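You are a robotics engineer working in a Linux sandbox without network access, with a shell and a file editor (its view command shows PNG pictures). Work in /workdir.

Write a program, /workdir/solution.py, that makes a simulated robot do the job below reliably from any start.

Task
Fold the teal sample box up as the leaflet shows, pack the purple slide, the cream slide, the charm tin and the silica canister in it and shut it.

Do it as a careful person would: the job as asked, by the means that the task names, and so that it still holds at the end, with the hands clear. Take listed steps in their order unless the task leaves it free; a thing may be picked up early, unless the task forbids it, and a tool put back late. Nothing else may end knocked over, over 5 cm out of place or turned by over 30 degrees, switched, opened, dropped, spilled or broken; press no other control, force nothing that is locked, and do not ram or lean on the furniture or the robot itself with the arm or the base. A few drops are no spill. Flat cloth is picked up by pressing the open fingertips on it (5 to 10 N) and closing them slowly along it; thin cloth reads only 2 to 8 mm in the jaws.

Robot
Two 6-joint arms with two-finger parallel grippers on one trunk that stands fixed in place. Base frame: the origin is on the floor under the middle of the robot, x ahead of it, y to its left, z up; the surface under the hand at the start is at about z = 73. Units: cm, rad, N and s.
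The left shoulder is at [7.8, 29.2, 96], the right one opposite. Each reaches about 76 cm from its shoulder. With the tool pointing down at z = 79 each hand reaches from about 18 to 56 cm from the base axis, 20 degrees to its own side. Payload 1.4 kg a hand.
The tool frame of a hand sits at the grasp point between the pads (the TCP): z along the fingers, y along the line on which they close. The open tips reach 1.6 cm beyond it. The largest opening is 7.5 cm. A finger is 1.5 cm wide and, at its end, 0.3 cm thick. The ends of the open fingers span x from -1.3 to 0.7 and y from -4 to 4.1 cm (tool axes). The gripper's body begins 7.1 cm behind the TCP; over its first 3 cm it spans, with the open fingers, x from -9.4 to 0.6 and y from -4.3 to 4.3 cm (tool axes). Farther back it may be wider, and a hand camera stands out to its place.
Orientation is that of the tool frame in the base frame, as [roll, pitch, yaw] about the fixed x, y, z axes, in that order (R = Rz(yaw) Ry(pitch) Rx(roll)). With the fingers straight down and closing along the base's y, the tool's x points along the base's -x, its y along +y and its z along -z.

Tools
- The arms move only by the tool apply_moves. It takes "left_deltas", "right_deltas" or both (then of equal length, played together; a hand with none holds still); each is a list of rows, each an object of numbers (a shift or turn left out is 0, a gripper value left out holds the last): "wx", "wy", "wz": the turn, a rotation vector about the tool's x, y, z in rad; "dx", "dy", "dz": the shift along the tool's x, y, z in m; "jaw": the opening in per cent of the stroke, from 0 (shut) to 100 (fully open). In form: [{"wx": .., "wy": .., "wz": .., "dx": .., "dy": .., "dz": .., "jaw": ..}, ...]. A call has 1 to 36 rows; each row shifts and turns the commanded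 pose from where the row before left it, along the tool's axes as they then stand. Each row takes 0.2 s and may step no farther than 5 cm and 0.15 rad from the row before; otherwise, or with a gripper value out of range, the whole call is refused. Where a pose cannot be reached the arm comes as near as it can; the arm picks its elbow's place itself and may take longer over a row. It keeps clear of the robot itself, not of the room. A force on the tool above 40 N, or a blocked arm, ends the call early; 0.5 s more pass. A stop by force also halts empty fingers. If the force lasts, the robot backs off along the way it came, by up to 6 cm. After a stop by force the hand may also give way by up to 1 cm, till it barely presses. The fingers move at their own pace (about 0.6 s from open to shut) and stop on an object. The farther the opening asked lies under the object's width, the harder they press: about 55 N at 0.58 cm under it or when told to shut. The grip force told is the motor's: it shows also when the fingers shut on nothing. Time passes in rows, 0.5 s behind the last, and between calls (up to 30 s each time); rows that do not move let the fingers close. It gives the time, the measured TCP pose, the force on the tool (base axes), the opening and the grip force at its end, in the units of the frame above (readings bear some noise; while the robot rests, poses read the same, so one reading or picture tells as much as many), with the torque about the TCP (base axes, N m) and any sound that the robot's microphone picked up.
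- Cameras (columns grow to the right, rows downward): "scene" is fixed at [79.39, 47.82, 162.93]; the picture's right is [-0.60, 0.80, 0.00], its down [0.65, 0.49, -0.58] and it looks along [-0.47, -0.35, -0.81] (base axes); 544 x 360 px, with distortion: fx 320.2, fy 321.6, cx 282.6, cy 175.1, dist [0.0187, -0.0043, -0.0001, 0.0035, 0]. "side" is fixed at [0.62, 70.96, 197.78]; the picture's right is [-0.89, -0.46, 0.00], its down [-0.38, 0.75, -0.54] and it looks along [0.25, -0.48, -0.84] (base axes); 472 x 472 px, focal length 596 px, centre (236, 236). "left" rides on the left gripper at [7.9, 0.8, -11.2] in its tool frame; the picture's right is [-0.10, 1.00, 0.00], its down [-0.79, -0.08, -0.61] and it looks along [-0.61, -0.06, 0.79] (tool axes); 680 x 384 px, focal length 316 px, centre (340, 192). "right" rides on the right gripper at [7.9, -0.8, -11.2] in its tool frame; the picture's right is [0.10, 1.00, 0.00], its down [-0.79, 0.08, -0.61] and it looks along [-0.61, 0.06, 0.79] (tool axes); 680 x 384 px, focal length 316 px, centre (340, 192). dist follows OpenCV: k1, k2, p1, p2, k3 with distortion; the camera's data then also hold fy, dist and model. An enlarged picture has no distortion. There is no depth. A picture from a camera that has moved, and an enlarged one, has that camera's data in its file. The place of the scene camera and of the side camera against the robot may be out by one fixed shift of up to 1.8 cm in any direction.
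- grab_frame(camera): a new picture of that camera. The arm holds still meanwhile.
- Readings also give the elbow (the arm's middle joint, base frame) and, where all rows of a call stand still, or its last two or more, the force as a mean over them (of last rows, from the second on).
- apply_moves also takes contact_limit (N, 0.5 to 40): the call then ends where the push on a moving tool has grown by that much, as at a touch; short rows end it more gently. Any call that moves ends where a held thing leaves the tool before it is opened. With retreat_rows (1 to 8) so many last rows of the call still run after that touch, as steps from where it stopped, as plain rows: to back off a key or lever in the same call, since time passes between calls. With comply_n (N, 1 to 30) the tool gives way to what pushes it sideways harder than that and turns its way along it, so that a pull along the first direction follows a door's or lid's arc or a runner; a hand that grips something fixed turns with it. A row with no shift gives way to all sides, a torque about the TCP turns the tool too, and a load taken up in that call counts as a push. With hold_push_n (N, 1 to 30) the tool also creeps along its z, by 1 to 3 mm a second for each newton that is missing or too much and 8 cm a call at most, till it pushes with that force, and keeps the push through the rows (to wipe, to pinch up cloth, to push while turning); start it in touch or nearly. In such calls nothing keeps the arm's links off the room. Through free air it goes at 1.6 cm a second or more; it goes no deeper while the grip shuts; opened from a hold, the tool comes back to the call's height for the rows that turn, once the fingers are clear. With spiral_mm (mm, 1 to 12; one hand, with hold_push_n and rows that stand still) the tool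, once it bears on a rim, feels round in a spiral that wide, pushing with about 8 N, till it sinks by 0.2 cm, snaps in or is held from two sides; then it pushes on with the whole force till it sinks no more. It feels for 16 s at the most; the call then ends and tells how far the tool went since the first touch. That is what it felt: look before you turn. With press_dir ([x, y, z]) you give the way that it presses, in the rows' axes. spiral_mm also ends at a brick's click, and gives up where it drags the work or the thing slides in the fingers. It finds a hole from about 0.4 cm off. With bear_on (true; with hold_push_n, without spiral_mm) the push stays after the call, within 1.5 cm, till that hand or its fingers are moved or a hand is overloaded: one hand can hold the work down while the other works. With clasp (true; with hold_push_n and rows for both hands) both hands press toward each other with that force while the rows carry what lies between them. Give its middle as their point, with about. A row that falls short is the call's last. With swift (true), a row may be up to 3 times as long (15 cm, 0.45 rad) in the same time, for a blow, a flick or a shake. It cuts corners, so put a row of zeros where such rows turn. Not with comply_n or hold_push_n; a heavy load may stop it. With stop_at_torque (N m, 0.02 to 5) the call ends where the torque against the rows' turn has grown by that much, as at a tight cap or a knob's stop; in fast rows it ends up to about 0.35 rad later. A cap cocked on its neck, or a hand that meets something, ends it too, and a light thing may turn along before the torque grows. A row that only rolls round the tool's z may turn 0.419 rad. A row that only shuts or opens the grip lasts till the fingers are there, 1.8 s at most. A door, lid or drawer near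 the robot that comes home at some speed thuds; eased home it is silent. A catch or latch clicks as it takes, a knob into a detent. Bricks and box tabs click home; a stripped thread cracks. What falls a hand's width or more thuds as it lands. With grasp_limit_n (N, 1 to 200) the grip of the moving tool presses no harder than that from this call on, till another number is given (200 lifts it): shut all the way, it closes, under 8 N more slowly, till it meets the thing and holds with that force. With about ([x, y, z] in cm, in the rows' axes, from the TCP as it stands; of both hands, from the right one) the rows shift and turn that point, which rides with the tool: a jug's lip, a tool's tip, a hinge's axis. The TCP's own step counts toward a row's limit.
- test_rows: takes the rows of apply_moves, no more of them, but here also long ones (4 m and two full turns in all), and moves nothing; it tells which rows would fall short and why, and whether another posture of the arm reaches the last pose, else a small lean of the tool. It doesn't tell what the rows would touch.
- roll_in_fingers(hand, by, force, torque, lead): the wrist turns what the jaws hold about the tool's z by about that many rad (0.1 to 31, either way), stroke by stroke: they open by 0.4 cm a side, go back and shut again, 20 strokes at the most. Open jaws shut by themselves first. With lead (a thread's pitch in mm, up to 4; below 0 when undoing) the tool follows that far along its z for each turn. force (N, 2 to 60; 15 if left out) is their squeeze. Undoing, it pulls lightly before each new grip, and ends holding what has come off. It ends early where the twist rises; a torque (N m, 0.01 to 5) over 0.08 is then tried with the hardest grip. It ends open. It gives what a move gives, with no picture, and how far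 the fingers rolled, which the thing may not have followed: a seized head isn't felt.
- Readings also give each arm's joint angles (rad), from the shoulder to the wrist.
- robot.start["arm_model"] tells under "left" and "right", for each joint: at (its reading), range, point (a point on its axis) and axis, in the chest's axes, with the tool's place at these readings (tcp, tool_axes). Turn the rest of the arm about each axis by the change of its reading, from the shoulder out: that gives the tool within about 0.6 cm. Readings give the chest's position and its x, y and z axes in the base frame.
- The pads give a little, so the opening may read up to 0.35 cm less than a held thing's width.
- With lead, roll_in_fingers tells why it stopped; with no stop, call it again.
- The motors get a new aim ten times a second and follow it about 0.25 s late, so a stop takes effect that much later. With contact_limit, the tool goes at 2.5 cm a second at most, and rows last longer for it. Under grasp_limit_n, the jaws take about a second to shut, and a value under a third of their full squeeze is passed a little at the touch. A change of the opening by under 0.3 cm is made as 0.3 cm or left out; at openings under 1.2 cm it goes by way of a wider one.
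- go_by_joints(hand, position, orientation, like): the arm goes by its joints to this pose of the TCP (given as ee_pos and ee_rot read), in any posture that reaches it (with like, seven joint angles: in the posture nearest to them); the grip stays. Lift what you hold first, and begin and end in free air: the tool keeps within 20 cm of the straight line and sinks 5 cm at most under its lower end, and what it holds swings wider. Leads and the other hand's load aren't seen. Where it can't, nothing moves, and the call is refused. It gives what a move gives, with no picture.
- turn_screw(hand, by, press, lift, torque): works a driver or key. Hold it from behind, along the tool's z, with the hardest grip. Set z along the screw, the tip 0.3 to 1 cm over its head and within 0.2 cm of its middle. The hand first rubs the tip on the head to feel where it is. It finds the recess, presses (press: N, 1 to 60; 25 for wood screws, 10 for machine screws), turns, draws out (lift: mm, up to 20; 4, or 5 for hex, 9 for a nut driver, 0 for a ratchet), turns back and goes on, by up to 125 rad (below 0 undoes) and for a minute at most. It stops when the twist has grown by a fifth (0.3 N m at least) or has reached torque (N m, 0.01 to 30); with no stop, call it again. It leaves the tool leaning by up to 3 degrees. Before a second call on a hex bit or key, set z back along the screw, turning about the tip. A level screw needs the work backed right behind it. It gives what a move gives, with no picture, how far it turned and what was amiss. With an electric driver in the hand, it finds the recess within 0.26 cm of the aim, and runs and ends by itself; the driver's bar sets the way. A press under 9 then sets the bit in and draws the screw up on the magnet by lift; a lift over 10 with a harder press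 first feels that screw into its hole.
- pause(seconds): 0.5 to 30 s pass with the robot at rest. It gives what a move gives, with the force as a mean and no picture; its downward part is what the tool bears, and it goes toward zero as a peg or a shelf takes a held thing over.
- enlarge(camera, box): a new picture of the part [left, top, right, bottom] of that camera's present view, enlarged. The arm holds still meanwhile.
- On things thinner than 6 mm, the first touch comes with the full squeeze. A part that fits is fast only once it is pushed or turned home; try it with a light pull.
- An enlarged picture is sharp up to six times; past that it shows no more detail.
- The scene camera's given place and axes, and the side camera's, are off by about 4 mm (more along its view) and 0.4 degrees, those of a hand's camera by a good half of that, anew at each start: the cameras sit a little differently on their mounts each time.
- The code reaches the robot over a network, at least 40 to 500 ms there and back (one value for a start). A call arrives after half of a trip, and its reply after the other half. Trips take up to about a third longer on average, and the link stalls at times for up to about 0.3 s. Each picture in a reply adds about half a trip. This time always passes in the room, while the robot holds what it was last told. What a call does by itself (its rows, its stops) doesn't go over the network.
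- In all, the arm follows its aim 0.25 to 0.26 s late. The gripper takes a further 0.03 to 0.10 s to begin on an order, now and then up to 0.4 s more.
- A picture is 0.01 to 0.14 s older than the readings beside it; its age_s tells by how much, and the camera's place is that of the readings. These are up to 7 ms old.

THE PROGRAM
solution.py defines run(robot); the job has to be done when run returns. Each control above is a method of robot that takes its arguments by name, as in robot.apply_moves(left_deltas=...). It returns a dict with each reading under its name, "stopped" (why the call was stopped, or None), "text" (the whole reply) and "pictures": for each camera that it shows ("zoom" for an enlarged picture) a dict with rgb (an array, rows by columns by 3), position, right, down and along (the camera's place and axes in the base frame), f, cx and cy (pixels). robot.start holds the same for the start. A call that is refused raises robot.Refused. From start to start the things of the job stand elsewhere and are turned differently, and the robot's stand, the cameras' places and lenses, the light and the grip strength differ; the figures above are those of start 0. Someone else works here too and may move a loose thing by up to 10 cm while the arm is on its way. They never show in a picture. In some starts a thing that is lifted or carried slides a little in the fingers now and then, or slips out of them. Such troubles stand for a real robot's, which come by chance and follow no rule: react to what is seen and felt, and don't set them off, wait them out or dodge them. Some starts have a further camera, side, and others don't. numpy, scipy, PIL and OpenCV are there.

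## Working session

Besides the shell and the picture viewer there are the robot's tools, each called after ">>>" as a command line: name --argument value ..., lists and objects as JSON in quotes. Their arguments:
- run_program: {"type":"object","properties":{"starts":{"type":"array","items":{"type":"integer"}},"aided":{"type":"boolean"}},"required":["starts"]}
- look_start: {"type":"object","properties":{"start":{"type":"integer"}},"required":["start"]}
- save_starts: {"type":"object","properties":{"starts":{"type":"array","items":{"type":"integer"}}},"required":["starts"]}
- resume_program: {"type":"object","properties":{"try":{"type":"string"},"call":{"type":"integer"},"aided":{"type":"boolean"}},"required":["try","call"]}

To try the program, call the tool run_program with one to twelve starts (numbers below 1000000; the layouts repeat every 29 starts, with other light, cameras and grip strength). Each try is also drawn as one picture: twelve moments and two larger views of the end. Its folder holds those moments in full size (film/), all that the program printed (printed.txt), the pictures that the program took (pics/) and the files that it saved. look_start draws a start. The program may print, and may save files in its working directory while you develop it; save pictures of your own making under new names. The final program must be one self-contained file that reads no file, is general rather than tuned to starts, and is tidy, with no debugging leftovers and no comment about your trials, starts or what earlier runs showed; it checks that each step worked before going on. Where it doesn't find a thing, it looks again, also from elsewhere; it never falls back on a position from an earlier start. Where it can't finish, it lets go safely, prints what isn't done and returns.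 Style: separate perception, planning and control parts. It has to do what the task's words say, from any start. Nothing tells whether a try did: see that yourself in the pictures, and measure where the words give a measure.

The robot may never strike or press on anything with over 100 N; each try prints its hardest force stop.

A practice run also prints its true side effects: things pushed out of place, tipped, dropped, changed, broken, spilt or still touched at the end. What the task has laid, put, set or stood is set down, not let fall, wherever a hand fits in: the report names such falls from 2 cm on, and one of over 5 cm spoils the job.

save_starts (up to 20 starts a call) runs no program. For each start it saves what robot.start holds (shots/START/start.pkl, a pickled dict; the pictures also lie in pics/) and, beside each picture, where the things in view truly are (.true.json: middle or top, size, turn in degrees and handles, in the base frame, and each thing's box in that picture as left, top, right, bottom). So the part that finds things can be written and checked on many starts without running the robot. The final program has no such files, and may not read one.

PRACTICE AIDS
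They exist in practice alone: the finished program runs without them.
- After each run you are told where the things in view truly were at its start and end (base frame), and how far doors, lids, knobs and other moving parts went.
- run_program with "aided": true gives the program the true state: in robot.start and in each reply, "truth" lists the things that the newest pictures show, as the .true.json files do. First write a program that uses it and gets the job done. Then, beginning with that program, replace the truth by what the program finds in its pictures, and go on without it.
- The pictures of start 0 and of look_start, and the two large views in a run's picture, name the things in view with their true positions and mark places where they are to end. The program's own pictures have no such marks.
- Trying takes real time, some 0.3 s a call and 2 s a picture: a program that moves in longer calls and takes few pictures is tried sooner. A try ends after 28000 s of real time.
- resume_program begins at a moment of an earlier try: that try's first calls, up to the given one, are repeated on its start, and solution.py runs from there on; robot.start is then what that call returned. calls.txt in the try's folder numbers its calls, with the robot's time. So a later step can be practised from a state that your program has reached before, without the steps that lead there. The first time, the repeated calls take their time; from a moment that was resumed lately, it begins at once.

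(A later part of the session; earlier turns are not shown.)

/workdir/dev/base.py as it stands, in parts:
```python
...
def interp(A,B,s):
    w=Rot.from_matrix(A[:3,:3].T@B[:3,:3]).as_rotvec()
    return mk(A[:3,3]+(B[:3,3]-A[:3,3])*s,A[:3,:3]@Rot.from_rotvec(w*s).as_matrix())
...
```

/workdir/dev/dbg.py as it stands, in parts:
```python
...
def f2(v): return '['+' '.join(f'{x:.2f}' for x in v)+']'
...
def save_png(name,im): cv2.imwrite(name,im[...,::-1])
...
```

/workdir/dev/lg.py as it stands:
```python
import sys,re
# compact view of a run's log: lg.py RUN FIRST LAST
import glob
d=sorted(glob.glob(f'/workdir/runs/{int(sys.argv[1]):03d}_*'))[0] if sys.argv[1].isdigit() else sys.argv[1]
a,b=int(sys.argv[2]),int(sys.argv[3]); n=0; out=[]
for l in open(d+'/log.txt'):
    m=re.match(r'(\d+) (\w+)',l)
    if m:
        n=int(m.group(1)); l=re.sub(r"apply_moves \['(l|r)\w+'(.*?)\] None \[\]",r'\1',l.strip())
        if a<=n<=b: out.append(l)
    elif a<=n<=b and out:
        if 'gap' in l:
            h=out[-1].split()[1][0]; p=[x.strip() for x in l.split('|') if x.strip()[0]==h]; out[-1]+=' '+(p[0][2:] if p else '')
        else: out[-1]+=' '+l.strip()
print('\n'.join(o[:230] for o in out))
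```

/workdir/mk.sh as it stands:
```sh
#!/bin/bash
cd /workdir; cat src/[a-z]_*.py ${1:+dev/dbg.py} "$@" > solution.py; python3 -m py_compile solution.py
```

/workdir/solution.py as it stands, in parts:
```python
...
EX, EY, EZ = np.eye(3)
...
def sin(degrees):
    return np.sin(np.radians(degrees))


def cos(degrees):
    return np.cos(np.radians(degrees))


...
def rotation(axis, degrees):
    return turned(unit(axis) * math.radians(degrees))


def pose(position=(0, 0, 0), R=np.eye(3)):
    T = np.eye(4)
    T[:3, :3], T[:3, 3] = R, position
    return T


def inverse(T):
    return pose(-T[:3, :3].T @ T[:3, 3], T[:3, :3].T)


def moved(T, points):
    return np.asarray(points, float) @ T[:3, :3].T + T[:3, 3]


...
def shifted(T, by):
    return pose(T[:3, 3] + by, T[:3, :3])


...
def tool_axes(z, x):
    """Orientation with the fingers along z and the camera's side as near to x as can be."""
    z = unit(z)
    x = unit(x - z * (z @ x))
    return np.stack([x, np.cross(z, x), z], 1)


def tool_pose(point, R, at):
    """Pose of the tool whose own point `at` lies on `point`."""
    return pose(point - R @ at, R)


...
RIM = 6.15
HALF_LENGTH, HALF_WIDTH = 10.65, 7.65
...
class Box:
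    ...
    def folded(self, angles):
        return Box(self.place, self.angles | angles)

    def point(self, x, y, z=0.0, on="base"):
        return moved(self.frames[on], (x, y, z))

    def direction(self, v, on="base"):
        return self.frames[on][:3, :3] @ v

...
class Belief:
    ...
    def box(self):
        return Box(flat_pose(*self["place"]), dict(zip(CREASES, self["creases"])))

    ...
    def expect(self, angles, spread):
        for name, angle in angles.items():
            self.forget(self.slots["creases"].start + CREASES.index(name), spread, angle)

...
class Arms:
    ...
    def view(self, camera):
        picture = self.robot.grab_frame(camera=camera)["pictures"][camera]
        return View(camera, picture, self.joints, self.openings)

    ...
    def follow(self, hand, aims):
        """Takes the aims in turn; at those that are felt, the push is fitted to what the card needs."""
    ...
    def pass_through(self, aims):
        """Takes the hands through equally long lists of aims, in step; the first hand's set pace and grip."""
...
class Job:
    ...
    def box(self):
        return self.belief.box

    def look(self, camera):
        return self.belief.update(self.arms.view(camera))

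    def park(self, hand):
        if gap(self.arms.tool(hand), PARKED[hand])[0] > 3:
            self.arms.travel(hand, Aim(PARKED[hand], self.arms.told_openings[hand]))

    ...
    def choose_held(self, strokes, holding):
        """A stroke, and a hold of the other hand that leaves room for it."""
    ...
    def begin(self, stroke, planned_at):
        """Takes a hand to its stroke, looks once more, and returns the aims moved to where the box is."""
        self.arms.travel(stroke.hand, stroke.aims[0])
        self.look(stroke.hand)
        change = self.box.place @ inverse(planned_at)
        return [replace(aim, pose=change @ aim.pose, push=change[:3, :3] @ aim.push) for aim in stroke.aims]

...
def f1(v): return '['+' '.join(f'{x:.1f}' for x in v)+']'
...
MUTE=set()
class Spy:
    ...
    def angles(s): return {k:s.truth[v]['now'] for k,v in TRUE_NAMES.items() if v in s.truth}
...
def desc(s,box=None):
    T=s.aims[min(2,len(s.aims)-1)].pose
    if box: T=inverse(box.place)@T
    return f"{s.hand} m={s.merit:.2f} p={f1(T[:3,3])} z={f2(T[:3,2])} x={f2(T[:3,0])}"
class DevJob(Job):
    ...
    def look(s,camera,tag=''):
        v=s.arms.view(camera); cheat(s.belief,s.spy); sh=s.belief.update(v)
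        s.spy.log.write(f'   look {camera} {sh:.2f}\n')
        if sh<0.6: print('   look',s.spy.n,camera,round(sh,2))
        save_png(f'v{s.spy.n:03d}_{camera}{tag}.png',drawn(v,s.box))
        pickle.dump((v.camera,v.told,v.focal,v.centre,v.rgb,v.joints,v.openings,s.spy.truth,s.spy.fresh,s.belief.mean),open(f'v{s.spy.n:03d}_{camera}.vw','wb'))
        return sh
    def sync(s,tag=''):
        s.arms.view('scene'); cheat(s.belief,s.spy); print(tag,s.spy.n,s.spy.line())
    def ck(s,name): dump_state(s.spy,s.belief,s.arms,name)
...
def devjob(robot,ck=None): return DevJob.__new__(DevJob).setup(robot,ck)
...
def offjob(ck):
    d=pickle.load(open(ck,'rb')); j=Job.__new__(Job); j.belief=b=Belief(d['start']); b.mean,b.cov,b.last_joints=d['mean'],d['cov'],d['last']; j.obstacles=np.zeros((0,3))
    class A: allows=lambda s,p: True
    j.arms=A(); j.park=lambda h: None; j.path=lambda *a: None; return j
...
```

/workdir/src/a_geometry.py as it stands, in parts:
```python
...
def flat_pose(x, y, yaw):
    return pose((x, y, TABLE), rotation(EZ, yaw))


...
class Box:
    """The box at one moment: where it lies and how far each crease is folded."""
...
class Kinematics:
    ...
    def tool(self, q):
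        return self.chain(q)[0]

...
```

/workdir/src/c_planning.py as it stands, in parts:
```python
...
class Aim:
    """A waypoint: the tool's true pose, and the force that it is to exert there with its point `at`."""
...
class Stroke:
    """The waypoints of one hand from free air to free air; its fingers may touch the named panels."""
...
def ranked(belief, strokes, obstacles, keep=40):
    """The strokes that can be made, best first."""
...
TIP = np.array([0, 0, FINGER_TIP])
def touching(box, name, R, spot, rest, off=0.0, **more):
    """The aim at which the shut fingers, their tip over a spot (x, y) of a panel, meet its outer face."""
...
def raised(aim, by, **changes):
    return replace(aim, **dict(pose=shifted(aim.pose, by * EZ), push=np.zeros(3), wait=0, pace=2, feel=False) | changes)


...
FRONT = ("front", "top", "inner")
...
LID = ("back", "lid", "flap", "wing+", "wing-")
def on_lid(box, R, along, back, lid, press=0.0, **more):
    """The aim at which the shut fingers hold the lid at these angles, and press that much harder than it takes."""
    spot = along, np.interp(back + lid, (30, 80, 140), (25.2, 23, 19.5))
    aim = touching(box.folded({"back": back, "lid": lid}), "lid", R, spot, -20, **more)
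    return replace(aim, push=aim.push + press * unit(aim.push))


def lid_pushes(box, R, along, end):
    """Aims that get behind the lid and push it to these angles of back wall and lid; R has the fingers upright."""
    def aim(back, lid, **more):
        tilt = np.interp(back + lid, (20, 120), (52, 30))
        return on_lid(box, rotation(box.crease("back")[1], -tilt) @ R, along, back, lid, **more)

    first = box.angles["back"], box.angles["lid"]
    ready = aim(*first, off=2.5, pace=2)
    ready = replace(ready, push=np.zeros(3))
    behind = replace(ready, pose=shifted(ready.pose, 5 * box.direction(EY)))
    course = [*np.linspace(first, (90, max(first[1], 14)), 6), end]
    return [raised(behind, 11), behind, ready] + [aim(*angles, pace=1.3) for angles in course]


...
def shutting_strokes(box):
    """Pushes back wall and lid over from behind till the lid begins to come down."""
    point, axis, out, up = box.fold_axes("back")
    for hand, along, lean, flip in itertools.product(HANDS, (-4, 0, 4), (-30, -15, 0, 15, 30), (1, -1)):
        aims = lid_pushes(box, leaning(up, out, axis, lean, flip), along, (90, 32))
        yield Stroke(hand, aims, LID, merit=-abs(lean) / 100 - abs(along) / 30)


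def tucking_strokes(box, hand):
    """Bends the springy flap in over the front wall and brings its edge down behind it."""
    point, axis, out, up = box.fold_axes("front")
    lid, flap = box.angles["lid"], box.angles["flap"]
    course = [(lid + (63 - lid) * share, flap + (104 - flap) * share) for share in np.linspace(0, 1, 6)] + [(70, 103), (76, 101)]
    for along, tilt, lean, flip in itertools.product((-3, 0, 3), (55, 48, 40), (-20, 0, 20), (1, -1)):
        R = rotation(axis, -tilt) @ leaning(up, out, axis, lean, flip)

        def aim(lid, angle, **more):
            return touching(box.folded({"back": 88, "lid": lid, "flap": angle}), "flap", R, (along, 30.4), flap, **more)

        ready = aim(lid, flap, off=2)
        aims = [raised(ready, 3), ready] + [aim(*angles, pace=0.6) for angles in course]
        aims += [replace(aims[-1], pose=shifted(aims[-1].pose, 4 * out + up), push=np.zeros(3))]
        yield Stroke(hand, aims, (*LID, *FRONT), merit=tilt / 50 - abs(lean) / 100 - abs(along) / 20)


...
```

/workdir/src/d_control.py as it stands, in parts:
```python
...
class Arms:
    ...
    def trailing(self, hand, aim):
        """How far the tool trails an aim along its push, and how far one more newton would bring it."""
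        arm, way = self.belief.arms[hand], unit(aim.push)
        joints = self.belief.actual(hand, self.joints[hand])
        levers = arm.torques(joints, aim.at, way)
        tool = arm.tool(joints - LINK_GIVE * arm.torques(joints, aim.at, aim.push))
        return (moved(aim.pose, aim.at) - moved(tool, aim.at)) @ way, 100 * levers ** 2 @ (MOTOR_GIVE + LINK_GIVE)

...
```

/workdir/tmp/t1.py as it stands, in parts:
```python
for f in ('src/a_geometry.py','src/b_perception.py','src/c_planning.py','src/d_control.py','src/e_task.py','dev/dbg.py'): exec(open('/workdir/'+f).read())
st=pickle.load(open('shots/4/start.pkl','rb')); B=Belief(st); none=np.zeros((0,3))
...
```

```bash
cd /workdir && python - <<'E'
s=open('src/c_planning.py').read()
i=s.index('def tucking_strokes')
s=s[:i]+'''def before_box(box):
    """Orientations that lean out over the front wall with the camera toward the lid, and their merits."""
    for tilt, bearing in itertools.product((30, 38), (-30, -15, 0, 15, 30)):
        inward = rotation(EZ, bearing) @ box.direction(EY)
        yield tool_axes(inward * sin(tilt) - EZ * cos(tilt), inward), -abs(bearing) / 100 - (tilt - 30) / 50


def rim_holding_strokes(box, hand, press=12):
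    """Pins the box down by the outer edge of its front wall, with the end of the shut fingers."""
    for along, (R, merit) in itertools.product((-4, 0, 4), before_box(box)):
        def aim(height, press=0, out=0, **more):
            at = TIP - 0.4 * EX
            return Aim(tool_pose(box.point(along, -HALF_WIDTH - out, RIM + height), R, at), 0, box, -press * EZ, at, **more)

        yield Stroke(hand, [aim(3, out=5), aim(1.2, pace=2), aim(0, press / 3, pace=0.6), aim(0, press, wait=1)],
                     (*FRONT, "base"), merit - abs(along) / 20)


def tucking_strokes(box, hand):
    """Bends the springy flap in over the front wall and brings its edge down behind it."""
    lid, flap = box.angles["lid"], box.angles["flap"]
    course = [*np.linspace((lid, flap), (63, 104), 6), (70, 103), (76, 101)]
    for along, (R, merit) in itertools.product((-3, 0, 3), before_box(box)):
        def aim(lid, angle, **more):
            spot = along, np.interp(angle, (flap, 90), (30.2, 30.7))
            return touching(box.folded({"back": 88, "lid": lid, "flap": angle}), "flap", R, spot, flap, **more)

        ready, outward = aim(lid, flap, off=2), box.direction(-EY)
        aims = [replace(ready, pose=shifted(ready.pose, 7 * outward)), ready] + [aim(*angles, pace=0.6) for angles in course]
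        aims += [replace(aims[-1], pose=shifted(aims[-1].pose, 5 * outward + EZ), push=np.zeros(3))]
        yield Stroke(hand, aims, (*LID, *FRONT), merit - abs(along) / 20)
'''
open('src/c_planning.py','w').write(s)
E
cat > dev/y1.py <<'E'
MUTE|={*FRONT,'side+','side-','front ear+','front ear-','back ear+','back ear-'}
NM=['back','lid','flap']
def show(j,i,a=None):
    j.arms.view('scene'); j.arms.view('side'); t=j.spy.angles(); print(i,*([round(a.box.angles[n]) for n in NM] if a else []),'|',*[round(t[n]) for n in NM],f1(j.spy.place()),end=' ;; ')
def run(robot):
    j=devjob(robot,'/workdir/runs/075_start4/ck_up.pkl'); j.sync()
    place=j.box.place; st,ho=j.choose_held(shutting_strokes(j.box),rim_holding_strokes); print(desc(st,j.box),'|',desc(ho,j.box))
    pin=j.begin(ho,place); j.arms.follow(ho.hand,pin); aims=j.begin(st,place)
    j.arms.follow(st.hand,aims[:6])
    for i,a in enumerate(aims[6:]): j.arms.follow(st.hand,[a]); show(j,i,a)
    j.arms.follow(ho.hand,pin[-2::-1]); show(j,'free'); j.sync()
    R=aims[-1].pose[:3,:3]; along=moved(inverse(j.box.place)@aims[-1].pose,TIP)[0]
    j.arms.follow(st.hand,[on_lid(j.box,R,along,90,l) for l in(45,57)]); show(j,'lid'); j.look(ho.hand); j.sync(); j.ck('half')
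    tk=ranked(j.belief,tucking_strokes(j.box,ho.hand),j.obstacles)[0]; print(desc(tk,j.box))
    j.arms.follow(tk.hand,tk.aims[:2])
    for i,a in enumerate(tk.aims[2:-1]):
        b=on_lid(j.box,R,along,88,a.box.angles['lid'],0.5*np.linalg.norm(a.push)); b.push=b.push-a.push*(1,1,0)*0.5
        j.arms.pass_through({tk.hand:[a],st.hand:[b]}); show(j,i,a)
    j.arms.follow(tk.hand,tk.aims[-1:]); show(j,'away'); j.ck('tucked')
    for l,p in((84,2),(90,3),(92,6),(90,0),(80,-1.8),(60,-1.8)):
        a=on_lid(j.box,R,along,89,l,p,wait=1); j.arms.follow(st.hand,[a]); show(j,p,a)
    j.park('left'); j.park('right'); j.spy.pause(seconds=20); j.sync(); j.ck('shut')
E
./mk.sh dev/y1.py; cat > tmp/t3.py <<'E'
exec(open('/workdir/solution.py').read())
j=offjob('/workdir/runs/075_start4/ck_up.pkl')
st,ho=j.choose_held(shutting_strokes(j.box),rim_holding_strokes); print(desc(st,j.box),'|',desc(ho,j.box))
j.belief.expect({'back':88,'lid':52},1)
r=ranked(j.belief,tucking_strokes(j.box,'left'),j.obstacles); print(len(r),desc(r[0],j.box))
for a in r[0].aims: print(f1(moved(inverse(j.box.place)@a.pose,TIP)),f1(a.at),f1(a.push),f1(moved(inverse(j.box.place),a.box.point(0,32.87,0,'flap'))))
E
python tmp/t3.py
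```

```text
right m=0.00 p=[-0.0 25.3 8.0] z=[0.00 -0.75 -0.66] x=[1.00 -0.00 0.00] | left m=0.00 p=[-0.0 -8.1 7.7] z=[-0.00 0.50 -0.87] x=[0.00 0.87 0.50]
23 left m=0.00 p=[0.0 -6.3 17.0] z=[-0.00 0.50 -0.87] x=[0.00 0.87 0.50]
[-0.0 -12.7 17.6] [-1.3 0.3 1.6] [-0.0 -0.0 -0.0] [-0.0 -8.1 14.7]
[-0.0 -5.7 17.6] [-1.3 0.3 1.6] [-0.0 -0.0 -0.0] [-0.0 -8.1 14.7]
[-0.0 -5.5 15.6] [-1.3 0.3 1.6] [-0.0 -0.0 -0.0] [-0.0 -8.1 14.7]
[-0.0 -5.9 14.2] [-1.3 0.3 1.6] [-0.0 -0.3 -0.9] [-0.0 -8.2 13.2]
[-0.0 -6.0 13.0] [0.5 0.3 1.6] [-0.1 -1.8 -2.7] [0.0 -8.0 11.7]
[0.0 -6.1 12.1] [0.5 0.3 1.6] [-0.2 -3.4 -3.1] [0.0 -7.5 10.3]
[-0.0 -6.1 11.2] [0.5 0.3 1.6] [-0.2 -3.9 -2.1] [0.0 -6.9 9.1]
[-0.0 -5.8 10.4] [0.5 0.3 1.6] [-0.2 -4.2 -1.1] [0.0 -6.1 8.2]
[-0.0 -6.3 8.7] [0.5 0.3 1.6] [-0.2 -4.2 -0.7] [-0.0 -6.3 6.5]
[-0.0 -6.7 7.2] [0.5 0.3 1.6] [-0.2 -4.2 -0.4] [-0.0 -6.4 5.0]
[-0.0 -11.7 8.2] [0.5 0.3 1.6] [0.0 0.0 0.0] [-0.0 -6.4 5.0]
```

>>> resume_program --try "075_start4" --call 532 --aided true

```text
start 4: the program ran to its end; ended at 1351 s after 79 calls; force stops 0; side effects: none; picture: runs/076_start4/film.png
truly, at the start (base frame, cm): teal sample box middle [41.2, 5.8, 73.1], turned -179.0 degrees; purple slide middle [29.1, 44.7, 75.2], turned -108.0 degrees; teal sample box inside top [41.2, 5.6, 73.3], turned -179.0 degrees; cream slide middle [52.5, 45.4, 75.2], turned 34.0 degrees; charm tin middle [26.9, -25.5, 74.1], turned 13.0 degrees; silica canister middle [43.0, -36.8, 74.5], turned 57.0 degrees; teal sample box inner wall middle [41.0, 22.9, 73.1], turned to -0.0 degrees (shut 90.0, open 0.0); teal sample box right front ear middle [27.5, 15.8, 73.1], turned to -0.0 degrees (shut 90.0, open 0.0); teal sample box wall top middle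 [41.0, 19.7, 73.1], turned to -0.0 degrees (shut 90.0, open 0.0); teal sample box front wall middle [41.1, 16.4, 73.1], turned to -0.0 degrees (shut 90.0, open 0.0); teal sample box right side middle [27.6, 5.6, 73.1], turned to 0.0 degrees (shut 90.0, open 0.0); teal sample box right back ear middle [27.8, -4.7, 73.1], turned to 0.0 degrees (shut 90.0, open 0.0); teal sample box right lid wing middle [29.1, -15.5, 73.1], turned to 0.0 degrees (shut 90.0, open 0.0); teal sample box left front ear middle [54.7, 16.2, 73.1], turned to -0.0 degrees (shut 90.0, open 0.0); teal sample box back wall middle [41.4, -4.8, 73.1], turned to -0.0 degrees (shut 90.0, open 0.0); teal sample box lid middle [41.5, -14.9, 73.1], turned to -0.0 degrees (shut 90.0, open 0.0)
truly, at the end (base frame, cm): teal sample box middle [37.9, 47.1, 73.1], turned 178.0 degrees; purple slide middle [27.9, 57.6, 75.2], turned -83.0 degrees; teal sample box inside top [37.8, 46.9, 73.3], turned 178.0 degrees; cream slide middle [53.5, 46.4, 75.2], turned 18.0 degrees; charm tin middle [26.0, -25.6, 74.1], turned 19.0 degrees; silica canister middle [43.0, -36.8, 74.5], turned 57.0 degrees; teal sample box right lid wing middle [27.3, 31.3, 83.6], turned to 92.5 degrees (shut 90.0, open 0.0); teal sample box lid flap middle [37.2, 24.9, 89.4], turned to 49.5 degrees (shut 90.0, open 0.0); teal sample box lid middle [37.4, 29.7, 81.8], turned to 8.9 degrees (shut 90.0, open 0.0); teal sample box right back ear middle [29.9, 40.3, 76.1], turned to 95.3 degrees (shut 90.0, open 0.0); teal sample box left lid wing middle [47.5, 30.7, 83.6], turned to 93.3 degrees (shut 90.0, open 0.0); teal sample box back wall middle [37.6, 37.1, 74.9], turned to 36.5 degrees (shut 90.0, open 0.0); teal sample box right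 side middle [27.2, 47.4, 76.1], turned to 90.1 degrees (shut 90.0, open 0.0); teal sample box left back ear middle [45.3, 39.6, 76.1], turned to 91.1 degrees (shut 90.0, open 0.0); teal sample box wall top middle [38.1, 54.4, 79.1], turned to 83.5 degrees (shut 90.0, open 0.0); teal sample box inner wall middle [38.1, 54.1, 76.2], turned to 95.8 degrees (shut 90.0, open 0.0)
truly, parts that move: teal sample box inner wall turns from 90 (shut) to 0 (open) degrees: -0 at the start, -0 to 95.8 on the way, 95.8 at the end; teal sample box right front ear turns from 90 (shut) to 0 (open) degrees: -0 at the start, -0 to -0 on the way, -0 at the end; teal sample box wall top turns from 90 (shut) to 0 (open) degrees: -0 at the start, -0 to 83.7 on the way, 83.5 at the end; teal sample box front wall turns from 90 (shut) to 0 (open) degrees: -0 at the start, -0 to 90.4 on the way, 89.6 at the end; teal sample box right side turns from 90 (shut) to 0 (open) degrees: 0 at the start, 0 to 90.2 on the way, 90.1 at the end; teal sample box right back ear turns from 90 (shut) to 0 (open) degrees: 0 at the start, 0 to 95.7 on the way, 95.3 at the end; teal sample box right lid wing turns from 90 (shut) to 0 (open) degrees: 0 at the start, 0 to 94.5 on the way, 92.5 at the end; teal sample box left front ear turns from 90 (shut) to 0 (open) degrees: -0 at the start, -0 to -0 on the way, -0 at the end
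 533 [37.8 8.3 177.0] back=36? lid=1 flap=47 w+=92 w-=93
right m=0.00 p=[-0.0 25.3 8.0] z=[0.00 -0.75 -0.66] x=[1.00 -0.00 0.00] | left m=0.00 p=[-0.0 -8.1 7.7] z=[-0.00 0.50 -0.87] x=[0.00 0.87 0.50]
0 68 9 47 | 72 4 47 [37.8 8.3 177.0] ;; 1 79 11 47 | 84 5 47 [37.8 8.3 177.0] ;; 2 90 14 47 | 90 11 47 [37.8 8.3 177.0] ;; 3 90 32 47 | 90 26 47 [37.8 8.3 177.0] ;; free | 52 11 47 [38.4 20.8 178.0] ;;  556 [38.4 20.8 178.0] back=52 lid=11 flap=47 w+=92 w-=93
lid | 48 22 55 [39.0 32.8 177.0] ;;  561 [39.0 32.8 177.0] back=48 lid=22 flap=55 w+=92 w-=93
CK half call 561
left m=-0.18 p=[0.2 0.3 22.6] z=[-0.13 0.48 -0.87] x=[-0.22 0.84 0.50]
0 88 22 55 | 63 12 50 [38.6 36.0 177.0] ;; 1 88 30 65 | 63 14 50 [38.7 36.3 177.0] ;; 2 88 38 74 | 64 15 50 [38.6 36.5 177.0] ;; 3 88 46 84 | 63 16 50 [38.6 37.3 177.0] ;; 4 88 55 94 | 61 16 50 [38.5 38.5 177.0] ;; 5 88 63 104 | 60 17 50 [38.5 39.0 178.0] ;; 6 88 70 103 | 40 10 50 [38.0 46.2 178.0] ;; 7 88 76 101 | 36 9 50 [37.9 47.1 178.0] ;; away | 36 9 50 [37.9 47.1 178.0] ;; CK tucked call 589
2 89 84 55 | 36 9 50 [37.9 47.1 178.0] ;; 3 89 90 55 | 36 9 50 [37.9 47.1 178.0] ;; 6 89 92 55 | 36 9 50 [37.9 47.1 178.0] ;; 0 89 90 55 | 36 9 50 [37.9 47.1 178.0] ;; -1.8 89 80 55 | 36 9 50 [37.9 47.1 178.0] ;; -1.8 89 60 55 | 36 9 50 [37.9 47.1 178.0] ;;  611 [37.9 47.1 178.0] back=36 lid=9 flap=50 w+=92 w-=93
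CK shut call 611
```

```bash
cd /workdir && sed -i 's/along, (90, 32))/along, (90, 32), (90, 45), (90, 57))/; s/def lid_pushes(box, R, along, end):/def lid_pushes(box, R, along, *ends):/; s/max(first\[1\], 14)), 6), end\]/max(first[1], 14)), 6), *ends]/' src/c_planning.py && python - <<'E'
s=open('dev/y1.py').read()
s=s.replace("j.arms.follow(st.hand,[on_lid(j.box,R,along,90,l) for l in(45,57)]); show(j,'lid'); ","")
s=s.replace("    tk=ranked","    if j.box.angles['lid']<40: return\n    tk=ranked")
open('dev/y1.py','w').write(s)
E
./mk.sh dev/y1.py; python tmp/t3.py | head -2
```

```text
right m=0.00 p=[-0.0 25.3 8.0] z=[0.00 -0.75 -0.66] x=[1.00 -0.00 0.00] | left m=0.00 p=[-0.0 -8.1 7.7] z=[-0.00 0.50 -0.87] x=[0.00 0.87 0.50]
23 left m=0.00 p=[0.0 -6.3 17.0] z=[-0.00 0.50 -0.87] x=[0.00 0.87 0.50]
```

>>> resume_program --try "075_start4" --call 532 --aided true

```text
start 4: the program ran to its end; ended at 1339 s after 82 calls; force stops 0; side effects: none; picture: runs/077_start4/film.png
truly, at the start (base frame, cm): teal sample box middle [41.2, 5.8, 73.1], turned -179.0 degrees; purple slide middle [29.1, 44.7, 75.2], turned -108.0 degrees; teal sample box inside top [41.2, 5.6, 73.3], turned -179.0 degrees; cream slide middle [52.5, 45.4, 75.2], turned 34.0 degrees; charm tin middle [26.9, -25.5, 74.1], turned 13.0 degrees; silica canister middle [43.0, -36.8, 74.5], turned 57.0 degrees; teal sample box inner wall middle [41.0, 22.9, 73.1], turned to -0.0 degrees (shut 90.0, open 0.0); teal sample box right front ear middle [27.5, 15.8, 73.1], turned to -0.0 degrees (shut 90.0, open 0.0); teal sample box wall top middle [41.0, 19.7, 73.1], turned to -0.0 degrees (shut 90.0, open 0.0); teal sample box front wall middle [41.1, 16.4, 73.1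], turned to -0.0 degrees (shut 90.0, open 0.0); teal sample box right side middle [27.6, 5.6, 73.1], turned to 0.0 degrees (shut 90.0, open 0.0); teal sample box right back ear middle [27.8, -4.7, 73.1], turned to 0.0 degrees (shut 90.0, open 0.0); teal sample box right lid wing middle [29.1, -15.5, 73.1], turned to 0.0 degrees (shut 90.0, open 0.0); teal sample box left front ear middle [54.7, 16.2, 73.1], turned to -0.0 degrees (shut 90.0, open 0.0); teal sample box back wall middle [41.4, -4.8, 73.1], turned to -0.0 degrees (shut 90.0, open 0.0); teal sample box lid middle [41.5, -14.9, 73.1], turned to -0.0 degrees (shut 90.0, open 0.0)
truly, at the end (base frame, cm): teal sample box middle [37.6, 7.6, 73.1], turned 177.0 degrees; purple slide middle [29.1, 44.7, 75.2], turned -108.0 degrees; cream slide middle [52.5, 45.4, 75.2], turned 34.0 degrees; charm tin middle [26.0, -25.6, 74.1], turned 19.0 degrees; silica canister middle [43.0, -36.8, 74.5], turned 57.0 degrees; teal sample box wall top middle [38.0, 14.9, 79.1], turned to 83.7 degrees (shut 90.0, open 0.0); teal sample box front wall middle [38.0, 15.2, 76.1], turned to 89.6 degrees (shut 90.0, open 0.0); teal sample box inner wall middle [38.0, 14.5, 76.2], turned to 95.6 degrees (shut 90.0, open 0.0); teal sample box right side middle [27.0, 8.1, 76.1], turned to 90.1 degrees (shut 90.0, open 0.0); teal sample box lid flap middle [37.3, 1.2, 93.2], turned to 39.1 degrees (shut 90.0, open 0.0); teal sample box lid middle [37.2, -2.3, 84.7], turned to 51.7 degrees (shut 90.0, open 0.0); teal sample box right lid wing middle [27.2, 0.4, 84.6], turned to 92.5 degrees (shut 90.0, open 0.0); teal sample box left side middle [48.3, 7.1, 76.1], turned to 90.1 degrees (shut 90.0, open 0.0); teal sample box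 right back ear middle [29.6, 0.6, 76.1], turned to 89.7 degrees (shut 90.0, open 0.0); teal sample box back wall middle [37.2, -2.0, 75.4], turned to 50.5 degrees (shut 90.0, open 0.0); teal sample box left lid wing middle [47.3, -0.5, 84.6], turned to 93.3 degrees (shut 90.0, open 0.0)
truly, parts that move: teal sample box inner wall turns from 90 (shut) to 0 (open) degrees: -0 at the start, -0 to 95.6 on the way, 95.6 at the end; teal sample box right front ear turns from 90 (shut) to 0 (open) degrees: -0 at the start, -0 to -0 on the way, -0 at the end; teal sample box wall top turns from 90 (shut) to 0 (open) degrees: -0 at the start, -0 to 83.7 on the way, 83.7 at the end; teal sample box front wall turns from 90 (shut) to 0 (open) degrees: -0 at the start, -0 to 90.4 on the way, 89.6 at the end; teal sample box right side turns from 90 (shut) to 0 (open) degrees: 0 at the start, 0 to 90.2 on the way, 90.1 at the end; teal sample box right back ear turns from 90 (shut) to 0 (open) degrees: 0 at the start, 0 to 95.7 on the way, 89.7 at the end; teal sample box right lid wing turns from 90 (shut) to 0 (open) degrees: 0 at the start, 0 to 92.5 on the way, 92.5 at the end; teal sample box left front ear turns from 90 (shut) to 0 (open) degrees: -0 at the start, -0 to -0 on the way, -0 at the end
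 533 [37.8 8.3 177.0] back=36? lid=1 flap=47 w+=92 w-=93
right m=0.00 p=[-0.0 25.3 8.0] z=[0.00 -0.75 -0.66] x=[1.00 -0.00 0.00] | left m=0.00 p=[-0.0 -8.1 7.7] z=[-0.00 0.50 -0.87] x=[0.00 0.87 0.50]
0 68 9 47 | 72 4 47 [37.8 8.3 177.0] ;; 1 79 11 47 | 83 5 47 [37.8 8.3 177.0] ;; 2 90 14 47 | 90 12 47 [37.8 8.3 177.0] ;; 3 90 32 47 | 90 26 47 [37.8 8.3 177.0] ;; 4 90 45 47 | 90 41 47 [37.8 8.3 177.0] ;; 5 90 57 47 | 90 53 47 [37.8 8.3 177.0] ;; free | 90 54 47 [37.8 8.3 177.0] ;;  562 [37.8 8.3 177.0] back=90 lid=54 flap=47 w+=92 w-=93
 564 [37.8 8.3 177.0] back=90 lid=54 flap=47 w+=92 w-=93
CK half call 564
left m=0.00 p=[0.0 -6.5 16.6] z=[-0.00 0.50 -0.87] x=[0.00 0.87 0.50]
0 88 54 47 | 90 53 47 [37.8 8.3 177.0] ;; 1 88 55 59 | 90 55 54 [37.8 8.3 177.0] ;; 2 88 57 70 | 90 61 56 [37.7 7.8 177.0] ;; 3 88 59 81 | 90 65 56 [37.6 7.6 177.0] ;; 4 88 61 93 | 89 68 56 [37.6 7.4 177.0] ;; 5 88 63 104 | 87 72 55 [37.6 7.3 177.0] ;; 6 88 70 103 | 87 79 52 [37.6 7.0 177.0] ;; 7 88 76 101 | 88 84 51 [37.5 6.8 177.0] ;; away | 88 84 50 [37.5 6.8 177.0] ;; CK tucked call 592
2 89 84 47 | 88 87 44 [37.5 6.8 177.0] ;; 3 89 90 47 | 89 87 35 [37.5 6.8 177.0] ;; 6 89 92 47 | 90 87 28 [37.5 6.8 177.0] ;; 0 89 90 47 | 90 86 32 [37.5 6.8 177.0] ;; -1.8 89 80 47 | 90 84 39 [37.5 6.8 177.0] ;; -1.8 89 60 47 | 86 72 39 [37.4 7.0 177.0] ;;  614 [37.6 7.6 177.0] back=50 lid=52 flap=39 w+=92 w-=93
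CK shut call 614
```

```bash
cd /workdir && cat > dev/y1.py <<'E'
MUTE|={*FRONT,'side+','side-','front ear+','front ear-','back ear+','back ear-'}
NM=['back','lid','flap']
def show(j,i,a=None):
    j.arms.view('scene'); j.arms.view('side'); t=j.spy.angles(); print(i,*([round(a.box.angles[n]) for n in NM] if a else []),'|',*[round(t[n]) for n in NM],f1(j.spy.place()),end=' ;; ')
def run(robot):
    j=devjob(robot,'/workdir/runs/077_start4/ck_half.pkl'); box=j.box
    R=j.arms.tool('right')[:3,:3]
    tk=ranked(j.belief,tucking_strokes(j.box,'left'),j.obstacles)[0]; RL=tk.aims[0].pose[:3,:3]
    def flap(back,lid,angle,r=30.5,**more): return touching(box.folded({'back':back,'lid':lid,'flap':angle}),'flap',RL,(0,r),47,**more)
    def stop(force,off=0,z=4.9,**more):
        a=touching(box.folded({'back':89}),'back',R,(0,HALF_WIDTH+z),90,off,**more); return replace(a,push=force*box.direction(-EY))
    j.arms.follow('left',tk.aims[:2]+[flap(90,55,57,pace=.6,wait=1)]); show(j,'on')
    a=on_lid(box,R,0,90,54,off=2); a.push=np.zeros(3)
    j.arms.follow('right',[a]); show(j,'off')
    j.arms.follow('right',[raised(stop(0,1.5),3),stop(0,1.5),stop(0.5,pace=.6,wait=1)]); show(j,'stop'); j.ck('stop')
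    for lid,al in [*np.linspace((55,57),(62,104),7)[1:],(69,103),(76,101)]:
        a=flap(88,lid,al,pace=.6); f=a.push@box.direction(EY)
        j.arms.pass_through({'left':[a],'right':[stop(f)]}); show(j,round(f,1),a)
        print(f2([j.arms.trailing('left',a)[0],j.arms.trailing('right',stop(f))[0]]))
    j.ck('in')
    if j.spy.angles()['flap']<85: return
    a2=replace(a,pose=shifted(a.pose,box.direction(-EY)*1),push=np.zeros(3))
    j.arms.pass_through({'left':[a2,replace(a2,pose=shifted(a.pose,box.direction(-EY)*5))],'right':[stop(0),stop(0,1.5)]}); show(j,'away'); j.ck('tucked')
    j.arms.follow('right',[raised(stop(0,1.5),6),on_lid(box,R,0,88,70,off=1)])
    for l,p in((84,2),(90,3),(92,6),(90,0),(80,-1.8),(60,-1.8)):
        a=on_lid(box,R,0,89,l,p,wait=1); j.arms.follow('right',[a]); show(j,p,a)
    j.park('left'); j.park('right'); j.spy.pause(seconds=20); j.sync(); j.ck('shut')
E
./mk.sh dev/y1.py
```

```text
(no output)
```

>>> resume_program --try "077_start4" --call 564 --aided true

```text
start 4: the program ran to its end; ended at 1348 s after 59 calls; force stops 0; side effects: none; picture: runs/078_start4/film.png
truly, at the start (base frame, cm): teal sample box middle [41.2, 5.8, 73.1], turned -179.0 degrees; purple slide middle [29.1, 44.7, 75.2], turned -108.0 degrees; teal sample box inside top [41.2, 5.6, 73.3], turned -179.0 degrees; cream slide middle [52.5, 45.4, 75.2], turned 34.0 degrees; charm tin middle [26.9, -25.5, 74.1], turned 13.0 degrees; silica canister middle [43.0, -36.8, 74.5], turned 57.0 degrees; teal sample box inner wall middle [41.0, 22.9, 73.1], turned to -0.0 degrees (shut 90.0, open 0.0); teal sample box right front ear middle [27.5, 15.8, 73.1], turned to -0.0 degrees (shut 90.0, open 0.0); teal sample box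 wall top middle [41.0, 19.7, 73.1], turned to -0.0 degrees (shut 90.0, open 0.0); teal sample box front wall middle [41.1, 16.4, 73.1], turned to -0.0 degrees (shut 90.0, open 0.0); teal sample box right side middle [27.6, 5.6, 73.1], turned to 0.0 degrees (shut 90.0, open 0.0); teal sample box right back ear middle [27.8, -4.7, 73.1], turned to 0.0 degrees (shut 90.0, open 0.0); teal sample box right lid wing middle [29.1, -15.5, 73.1], turned to 0.0 degrees (shut 90.0, open 0.0); teal sample box left front ear middle [54.7, 16.2, 73.1], turned to -0.0 degrees (shut 90.0, open 0.0); teal sample box back wall middle [41.4, -4.8, 73.1], turned to -0.0 degrees (shut 90.0, open 0.0); teal sample box lid middle [41.5, -14.9, 73.1], turned to -0.0 degrees (shut 90.0, open 0.0)
truly, at the end (base frame, cm): teal sample box middle [38.6, 18.1, 73.1], turned 179.0 degrees; purple slide middle [29.1, 44.7, 75.2], turned -108.0 degrees; teal sample box inside top [38.6, 18.0, 73.3], turned 179.0 degrees; cream slide middle [52.5, 45.4, 75.2], turned 34.0 degrees; charm tin middle [26.0, -25.6, 74.1], turned 19.0 degrees; silica canister middle [43.0, -36.8, 74.5], turned 57.0 degrees; teal sample box wall top middle [38.8, 25.5, 79.1], turned to 83.7 degrees (shut 90.0, open 0.0); teal sample box front wall middle [38.8, 25.8, 76.1], turned to 89.6 degrees (shut 90.0, open 0.0); teal sample box inner wall middle [38.7, 25.1, 76.2], turned to 95.6 degrees (shut 90.0, open 0.0); teal sample box right side middle [27.9, 18.4, 76.1], turned to 90.1 degrees (shut 90.0, open 0.0); teal sample box right lid wing middle [28.2, 8.0, 85.3], turned to 92.5 degrees (shut 90.0, open 0.0); teal sample box lid flap middle [38.3, 6.3, 93.5], turned to 51.7 degrees (shut 90.0, open 0.0); teal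 sample box right back ear middle [30.7, 11.3, 76.1], turned to 95.4 degrees (shut 90.0, open 0.0); teal sample box left side middle [49.2, 17.9, 76.1], turned to 90.1 degrees (shut 90.0, open 0.0); teal sample box lid middle [38.2, 5.6, 84.6], turned to 33.9 degrees (shut 90.0, open 0.0); teal sample box back wall middle [38.3, 8.5, 75.4], turned to 48.2 degrees (shut 90.0, open 0.0)
truly, parts that move: teal sample box inner wall turns from 90 (shut) to 0 (open) degrees: -0 at the start, -0 to 95.6 on the way, 95.6 at the end; teal sample box right front ear turns from 90 (shut) to 0 (open) degrees: -0 at the start, -0 to -0 on the way, -0 at the end; teal sample box wall top turns from 90 (shut) to 0 (open) degrees: -0 at the start, -0 to 83.7 on the way, 83.7 at the end; teal sample box front wall turns from 90 (shut) to 0 (open) degrees: -0 at the start, -0 to 90.4 on the way, 89.6 at the end; teal sample box right side turns from 90 (shut) to 0 (open) degrees: 0 at the start, 0 to 90.2 on the way, 90.1 at the end; teal sample box right back ear turns from 90 (shut) to 0 (open) degrees: 0 at the start, 0 to 95.7 on the way, 95.4 at the end; teal sample box right lid wing turns from 90 (shut) to 0 (open) degrees: 0 at the start, 0 to 92.5 on the way, 92.5 at the end; teal sample box left front ear turns from 90 (shut) to 0 (open) degrees: -0 at the start, -0 to -0 on the way, -0 at the end
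on | 90 56 56 [37.8 8.3 177.0] ;; off | 90 56 56 [37.8 8.3 177.0] ;; stop | 90 56 56 [37.8 8.3 177.0] ;; CK stop call 573
0.7 88 56 65 | 90 57 61 [37.8 8.2 177.0] ;; [0.13 -0.13]
2.2 88 57 73 | 90 59 68 [37.8 8.2 177.0] ;; [0.09 -0.10]
3.4 88 58 80 | 90 61 75 [37.8 8.2 177.0] ;; [0.15 -0.07]
4.1 88 60 88 | 90 62 80 [37.8 8.2 177.0] ;; [0.32 -0.06]
4.4 88 61 96 | 89 64 85 [37.8 8.2 177.0] ;; [0.46 0.02]
4.5 88 62 104 | 88 65 92 [37.8 8.2 177.0] ;; [0.52 0.05]
4.6 88 69 103 | 53 33 92 [38.0 13.3 178.0] ;; [-0.71 -1.38]
4.5 88 76 101 | 53 33 92 [38.0 13.4 178.0] ;; [-1.10 -1.46]
CK in call 597
away | 48 33 92 [38.1 13.5 179.0] ;; CK tucked call 600
2 89 84 47 | 50 36 52 [38.4 17.2 177.0] ;; 3 89 90 47 | 50 35 52 [38.4 17.3 177.0] ;; 6 89 92 47 | 48 35 52 [38.4 17.3 177.0] ;; 0 89 90 47 | 50 35 52 [38.5 17.5 178.0] ;; -1.8 89 80 47 | 50 34 52 [38.6 18.1 179.0] ;; -1.8 89 60 47 | 49 34 52 [38.6 18.1 178.0] ;;  623 [38.6 18.1 179.0] back=48 lid=34 flap=52 w+=92 w-=93?
CK shut call 623
```

```bash
cd /workdir && python dev/lg.py 78 586 594 | cut -c1-200; python - <<'E'
import cv2,glob
f=sorted(glob.glob('/workdir/runs/078_start4/pics/*side.png'))
print(len(f))
ims=[cv2.resize(cv2.imread(x)[170:320,140:320],None,fx=3,fy=3,interpolation=cv2.INTER_CUBIC) for x in f[7:11]]
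cv2.imwrite('tmp/a.png',cv2.hconcat(ims))
E
```

```text
586 l [37.8 8.2 177.0] back=89 lid=64 flap=85 w+=92 w-=93 gap 1.4 3d F[-0.7 5.6 3.3] w0.0 feel push 4.8 lag 0.46 give 0.19 feel push 4.4 lag 0.02 give 0.51
589 l [37.8 8.2 177.0] back=88 lid=65 flap=92 w+=92 w-=93 gap 1.6 3d F[3.3 6.6 3.1] w0.0 feel push 4.7 lag 0.52 give 0.23 feel push 4.5 lag 0.05 give 0.51
592 l [38.0 13.2 178.0] back=53 lid=33 flap=92? w+=92 w-=93 gap 0.5 1d F[-5.3 -0.2 0.5] w0.0 feel push 4.6 lag -0.71 give 0.24 feel push 4.6 lag -1.38 give 0.49
18
```

View /workdir/tmp/a.png

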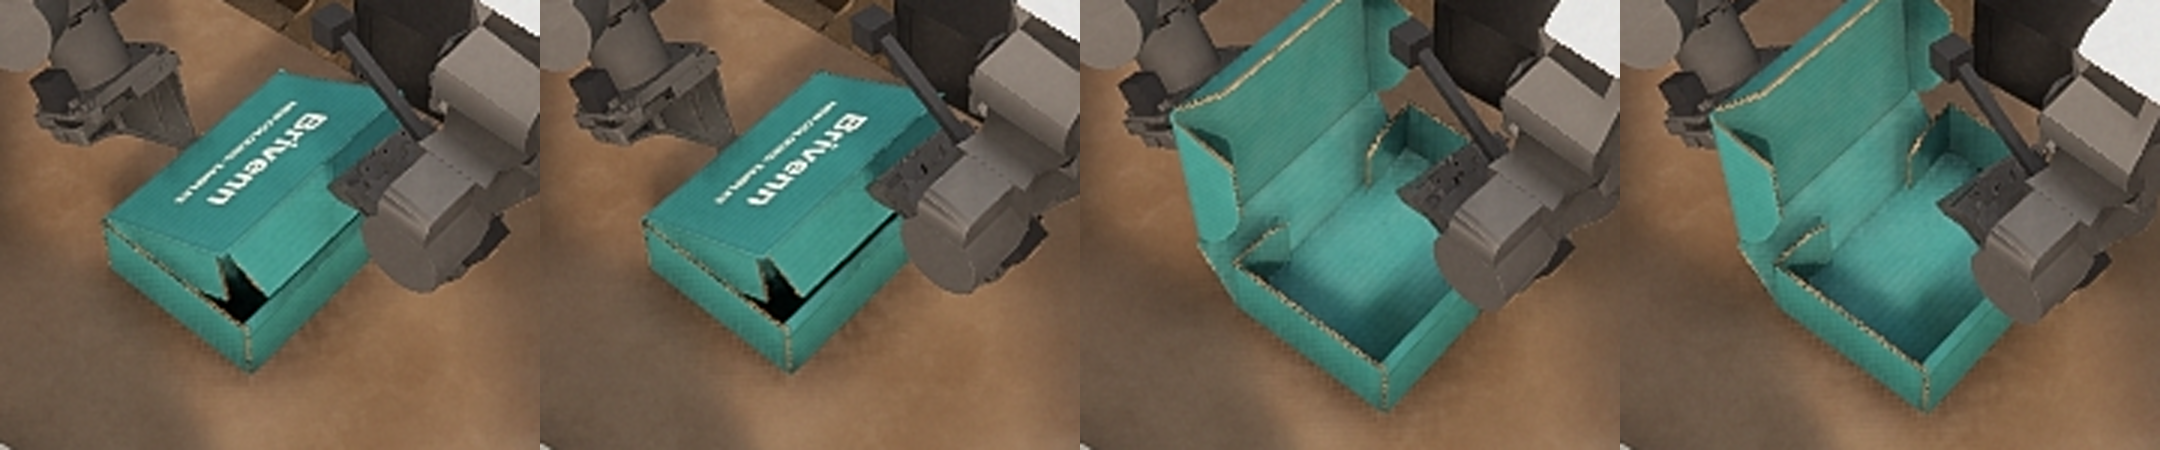

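```bash
cd /workdir && cat > dev/y1.py <<'E'
MUTE|={*FRONT,'side+','side-','front ear+','front ear-','back ear+','back ear-'}
NM=['back','lid','flap']
def run(robot):
    j=devjob(robot,'/workdir/runs/078_start4/ck_stop.pkl'); box=j.box; pics=[]
    def show(i,a=None):
        v=j.arms.view('left'); pics.append(v.rgb[60:260,200:480]); t=j.spy.angles()
        tip=moved(inverse(flat_pose(*j.spy.place()))@j.arms.tool('left'),(0.5,0,1.6)); b=Box(pose(),t); loc=moved(inverse(b.frames['flap']),tip)
        j.arms.view('side'); t=j.spy.angles()
        print(i,*([round(a.box.angles[n]) for n in NM] if a else []),'|',*[round(t[n],1) for n in NM],f1(j.spy.place()),'tip',f1(tip),'on flap',f1(loc-(0,27.87,0)),'edge',f1(b.point(0,32.87,0,'flap')))
    R=j.arms.tool('right')[:3,:3]
    tk=ranked(j.belief,tucking_strokes(j.box,'left'),j.obstacles)[0]; RL=tk.aims[0].pose[:3,:3]
    def flap(back,lid,angle,r=30.5,**more): return touching(box.folded({'back':back,'lid':lid,'flap':angle}),'flap',RL,(0,r),47,**more)
    def stop(force,off=0,z=4.9,**more):
        a=touching(box.folded({'back':89}),'back',R,(0,HALF_WIDTH+z),90,off,**more); return replace(a,push=force*box.direction(-EY))
    show('start')
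    for lid,al in [*np.linspace((55,57),(62,104),7)[2::2],(64,104),(66,104),(68,104),(70,103),(73,102),(76,101)]:
        a=flap(88,lid,al,pace=.6); f=a.push@box.direction(EY)
        j.arms.pass_through({'left':[a],'right':[stop(f)]}); show(round(f,1),a)
        if j.spy.angles()['lid']<45: break
    save_png('m.png',cv2.vconcat([cv2.hconcat((pics+[pics[0]*0]*10)[k:k+5]) for k in(0,5)]))
E
./mk.sh dev/y1.py
```

```text
(no output)
```

>>> resume_program --try "078_start4" --call 573 --aided true

```text
start 4: the program ran to its end; ended at 1300 s after 17 calls; force stops 0; side effects: sample box lid is still touched; picture: runs/079_start4/film.png
truly, at the start (base frame, cm): teal sample box middle [41.2, 5.8, 73.1], turned -179.0 degrees; purple slide middle [29.1, 44.7, 75.2], turned -108.0 degrees; teal sample box inside top [41.2, 5.6, 73.3], turned -179.0 degrees; cream slide middle [52.5, 45.4, 75.2], turned 34.0 degrees; charm tin middle [26.9, -25.5, 74.1], turned 13.0 degrees; silica canister middle [43.0, -36.8, 74.5], turned 57.0 degrees; teal sample box inner wall middle [41.0, 22.9, 73.1], turned to -0.0 degrees (shut 90.0, open 0.0); teal sample box right front ear middle [27.5, 15.8, 73.1], turned to -0.0 degrees (shut 90.0, open 0.0); teal sample box wall top middle [41.0, 19.7, 73.1], turned to -0.0 degrees (shut 90.0, open 0.0); teal sample box front wall middle [41.1, 16.4, 73.1], turned to -0.0 degrees (shut 90.0, open 0.0); teal sample box right side middle [27.6, 5.6, 73.1], turned to 0.0 degrees (shut 90.0, open 0.0); teal sample box right back ear middle [27.8, -4.7, 73.1], turned to 0.0 degrees (shut 90.0, open 0.0); teal sample box right lid wing middle [29.1, -15.5, 73.1], turned to 0.0 degrees (shut 90.0, open 0.0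); teal sample box left front ear middle [54.7, 16.2, 73.1], turned to -0.0 degrees (shut 90.0, open 0.0); teal sample box back wall middle [41.4, -4.8, 73.1], turned to -0.0 degrees (shut 90.0, open 0.0); teal sample box lid middle [41.5, -14.9, 73.1], turned to -0.0 degrees (shut 90.0, open 0.0)
truly, at the end (base frame, cm): teal sample box middle [38.0, 13.4, 73.1], turned 178.0 degrees; purple slide middle [29.1, 44.7, 75.2], turned -108.0 degrees; teal sample box inside top [38.0, 13.2, 73.3], turned 178.0 degrees; cream slide middle [52.5, 45.4, 75.2], turned 34.0 degrees; charm tin middle [26.0, -25.6, 74.1], turned 19.0 degrees; silica canister middle [43.0, -36.8, 74.5], turned 57.0 degrees; teal sample box lid middle [37.6, 1.5, 85.0], turned to 32.6 degrees (shut 90.0, open 0.0); teal sample box back wall middle [37.6, 3.9, 75.5], turned to 52.7 degrees (shut 90.0, open 0.0); teal sample box wall top middle [38.2, 20.7, 79.1], turned to 83.7 degrees (shut 90.0, open 0.0); teal sample box inner wall middle [38.2, 20.3, 76.2], turned to 95.6 degrees (shut 90.0, open 0.0); teal sample box left back ear middle [45.4, 5.8, 76.1], turned to 91.4 degrees (shut 90.0, open 0.0); teal sample box right back ear middle [30.0, 6.6, 76.1], turned to 95.6 degrees (shut 90.0, open 0.0); teal sample box front wall middle [38.2, 21.0, 76.1], turned to 89.6 degrees (shut 90.0, open 0.0); teal sample box left lid wing middle [47.7, 3.4, 85.5], turned to 93.3 degrees (shut 90.0, open 0.0); teal sample box right lid wing middle [27.5, 4.1, 85.5], turned to 92.5 degrees (shut 90.0, open 0.0); teal sample box right side middle [27.3, 13.7, 76.1], turned to 90.1 degrees (shut 90.0, open 0.0)
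truly, parts that move: teal sample box inner wall turns from 90 (shut) to 0 (open) degrees: -0 at the start, -0 to 95.6 on the way, 95.6 at the end; teal sample box right front ear turns from 90 (shut) to 0 (open) degrees: -0 at the start, -0 to -0 on the way, -0 at the end; teal sample box wall top turns from 90 (shut) to 0 (open) degrees: -0 at the start, -0 to 83.7 on the way, 83.7 at the end; teal sample box front wall turns from 90 (shut) to 0 (open) degrees: -0 at the start, -0 to 89.6 on the way, 89.6 at the end; teal sample box right side turns from 90 (shut) to 0 (open) degrees: 0 at the start, 0 to 90.2 on the way, 90.1 at the end; teal sample box right back ear turns from 90 (shut) to 0 (open) degrees: 0 at the start, 0 to 95.6 on the way, 95.6 at the end; teal sample box right lid wing turns from 90 (shut) to 0 (open) degrees: 0 at the start, 0 to 92.5 on the way, 92.5 at the end; teal sample box left front ear turns from 90 (shut) to 0 (open) degrees: -0 at the start, -0 to -0 on the way, -0 at the end
start | 90.5 55.8 55.5 [37.8 8.3 177.0] tip [0.1 -6.1 14.0] on flap [0.1 1.7 -0.5] edge [0.0 -9.0 12.2]
2.2 88 57 73 | 90.1 59.1 68.6 [37.8 8.3 177.0] tip [0.2 -6.0 12.8] on flap [0.2 1.4 -0.2] edge [0.0 -8.7 10.4]
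4.1 88 60 88 | 89.0 62.5 81.0 [37.8 8.3 177.0] tip [0.2 -5.8 12.0] on flap [0.2 1.3 -0.1] edge [0.0 -7.9 9.0]
4.5 88 62 104 | 88.0 65.0 90.1 [37.8 8.3 177.0] tip [0.2 -5.6 11.5] on flap [0.2 1.3 -0.1] edge [0.0 -7.3 8.1]
4.5 88 64 104 | 87.3 58.0 101.1 [37.8 8.3 177.0] tip [-0.0 -5.6 11.0] on flap [-0.0 3.4 -0.1] edge [0.0 -6.1 9.4]
4.5 88 66 104 | 52.7 32.6 53.2 [38.0 13.3 178.0] tip [0.2 0.2 10.6] on flap [0.2 3.5 14.5] edge [0.0 8.7 22.5]
```

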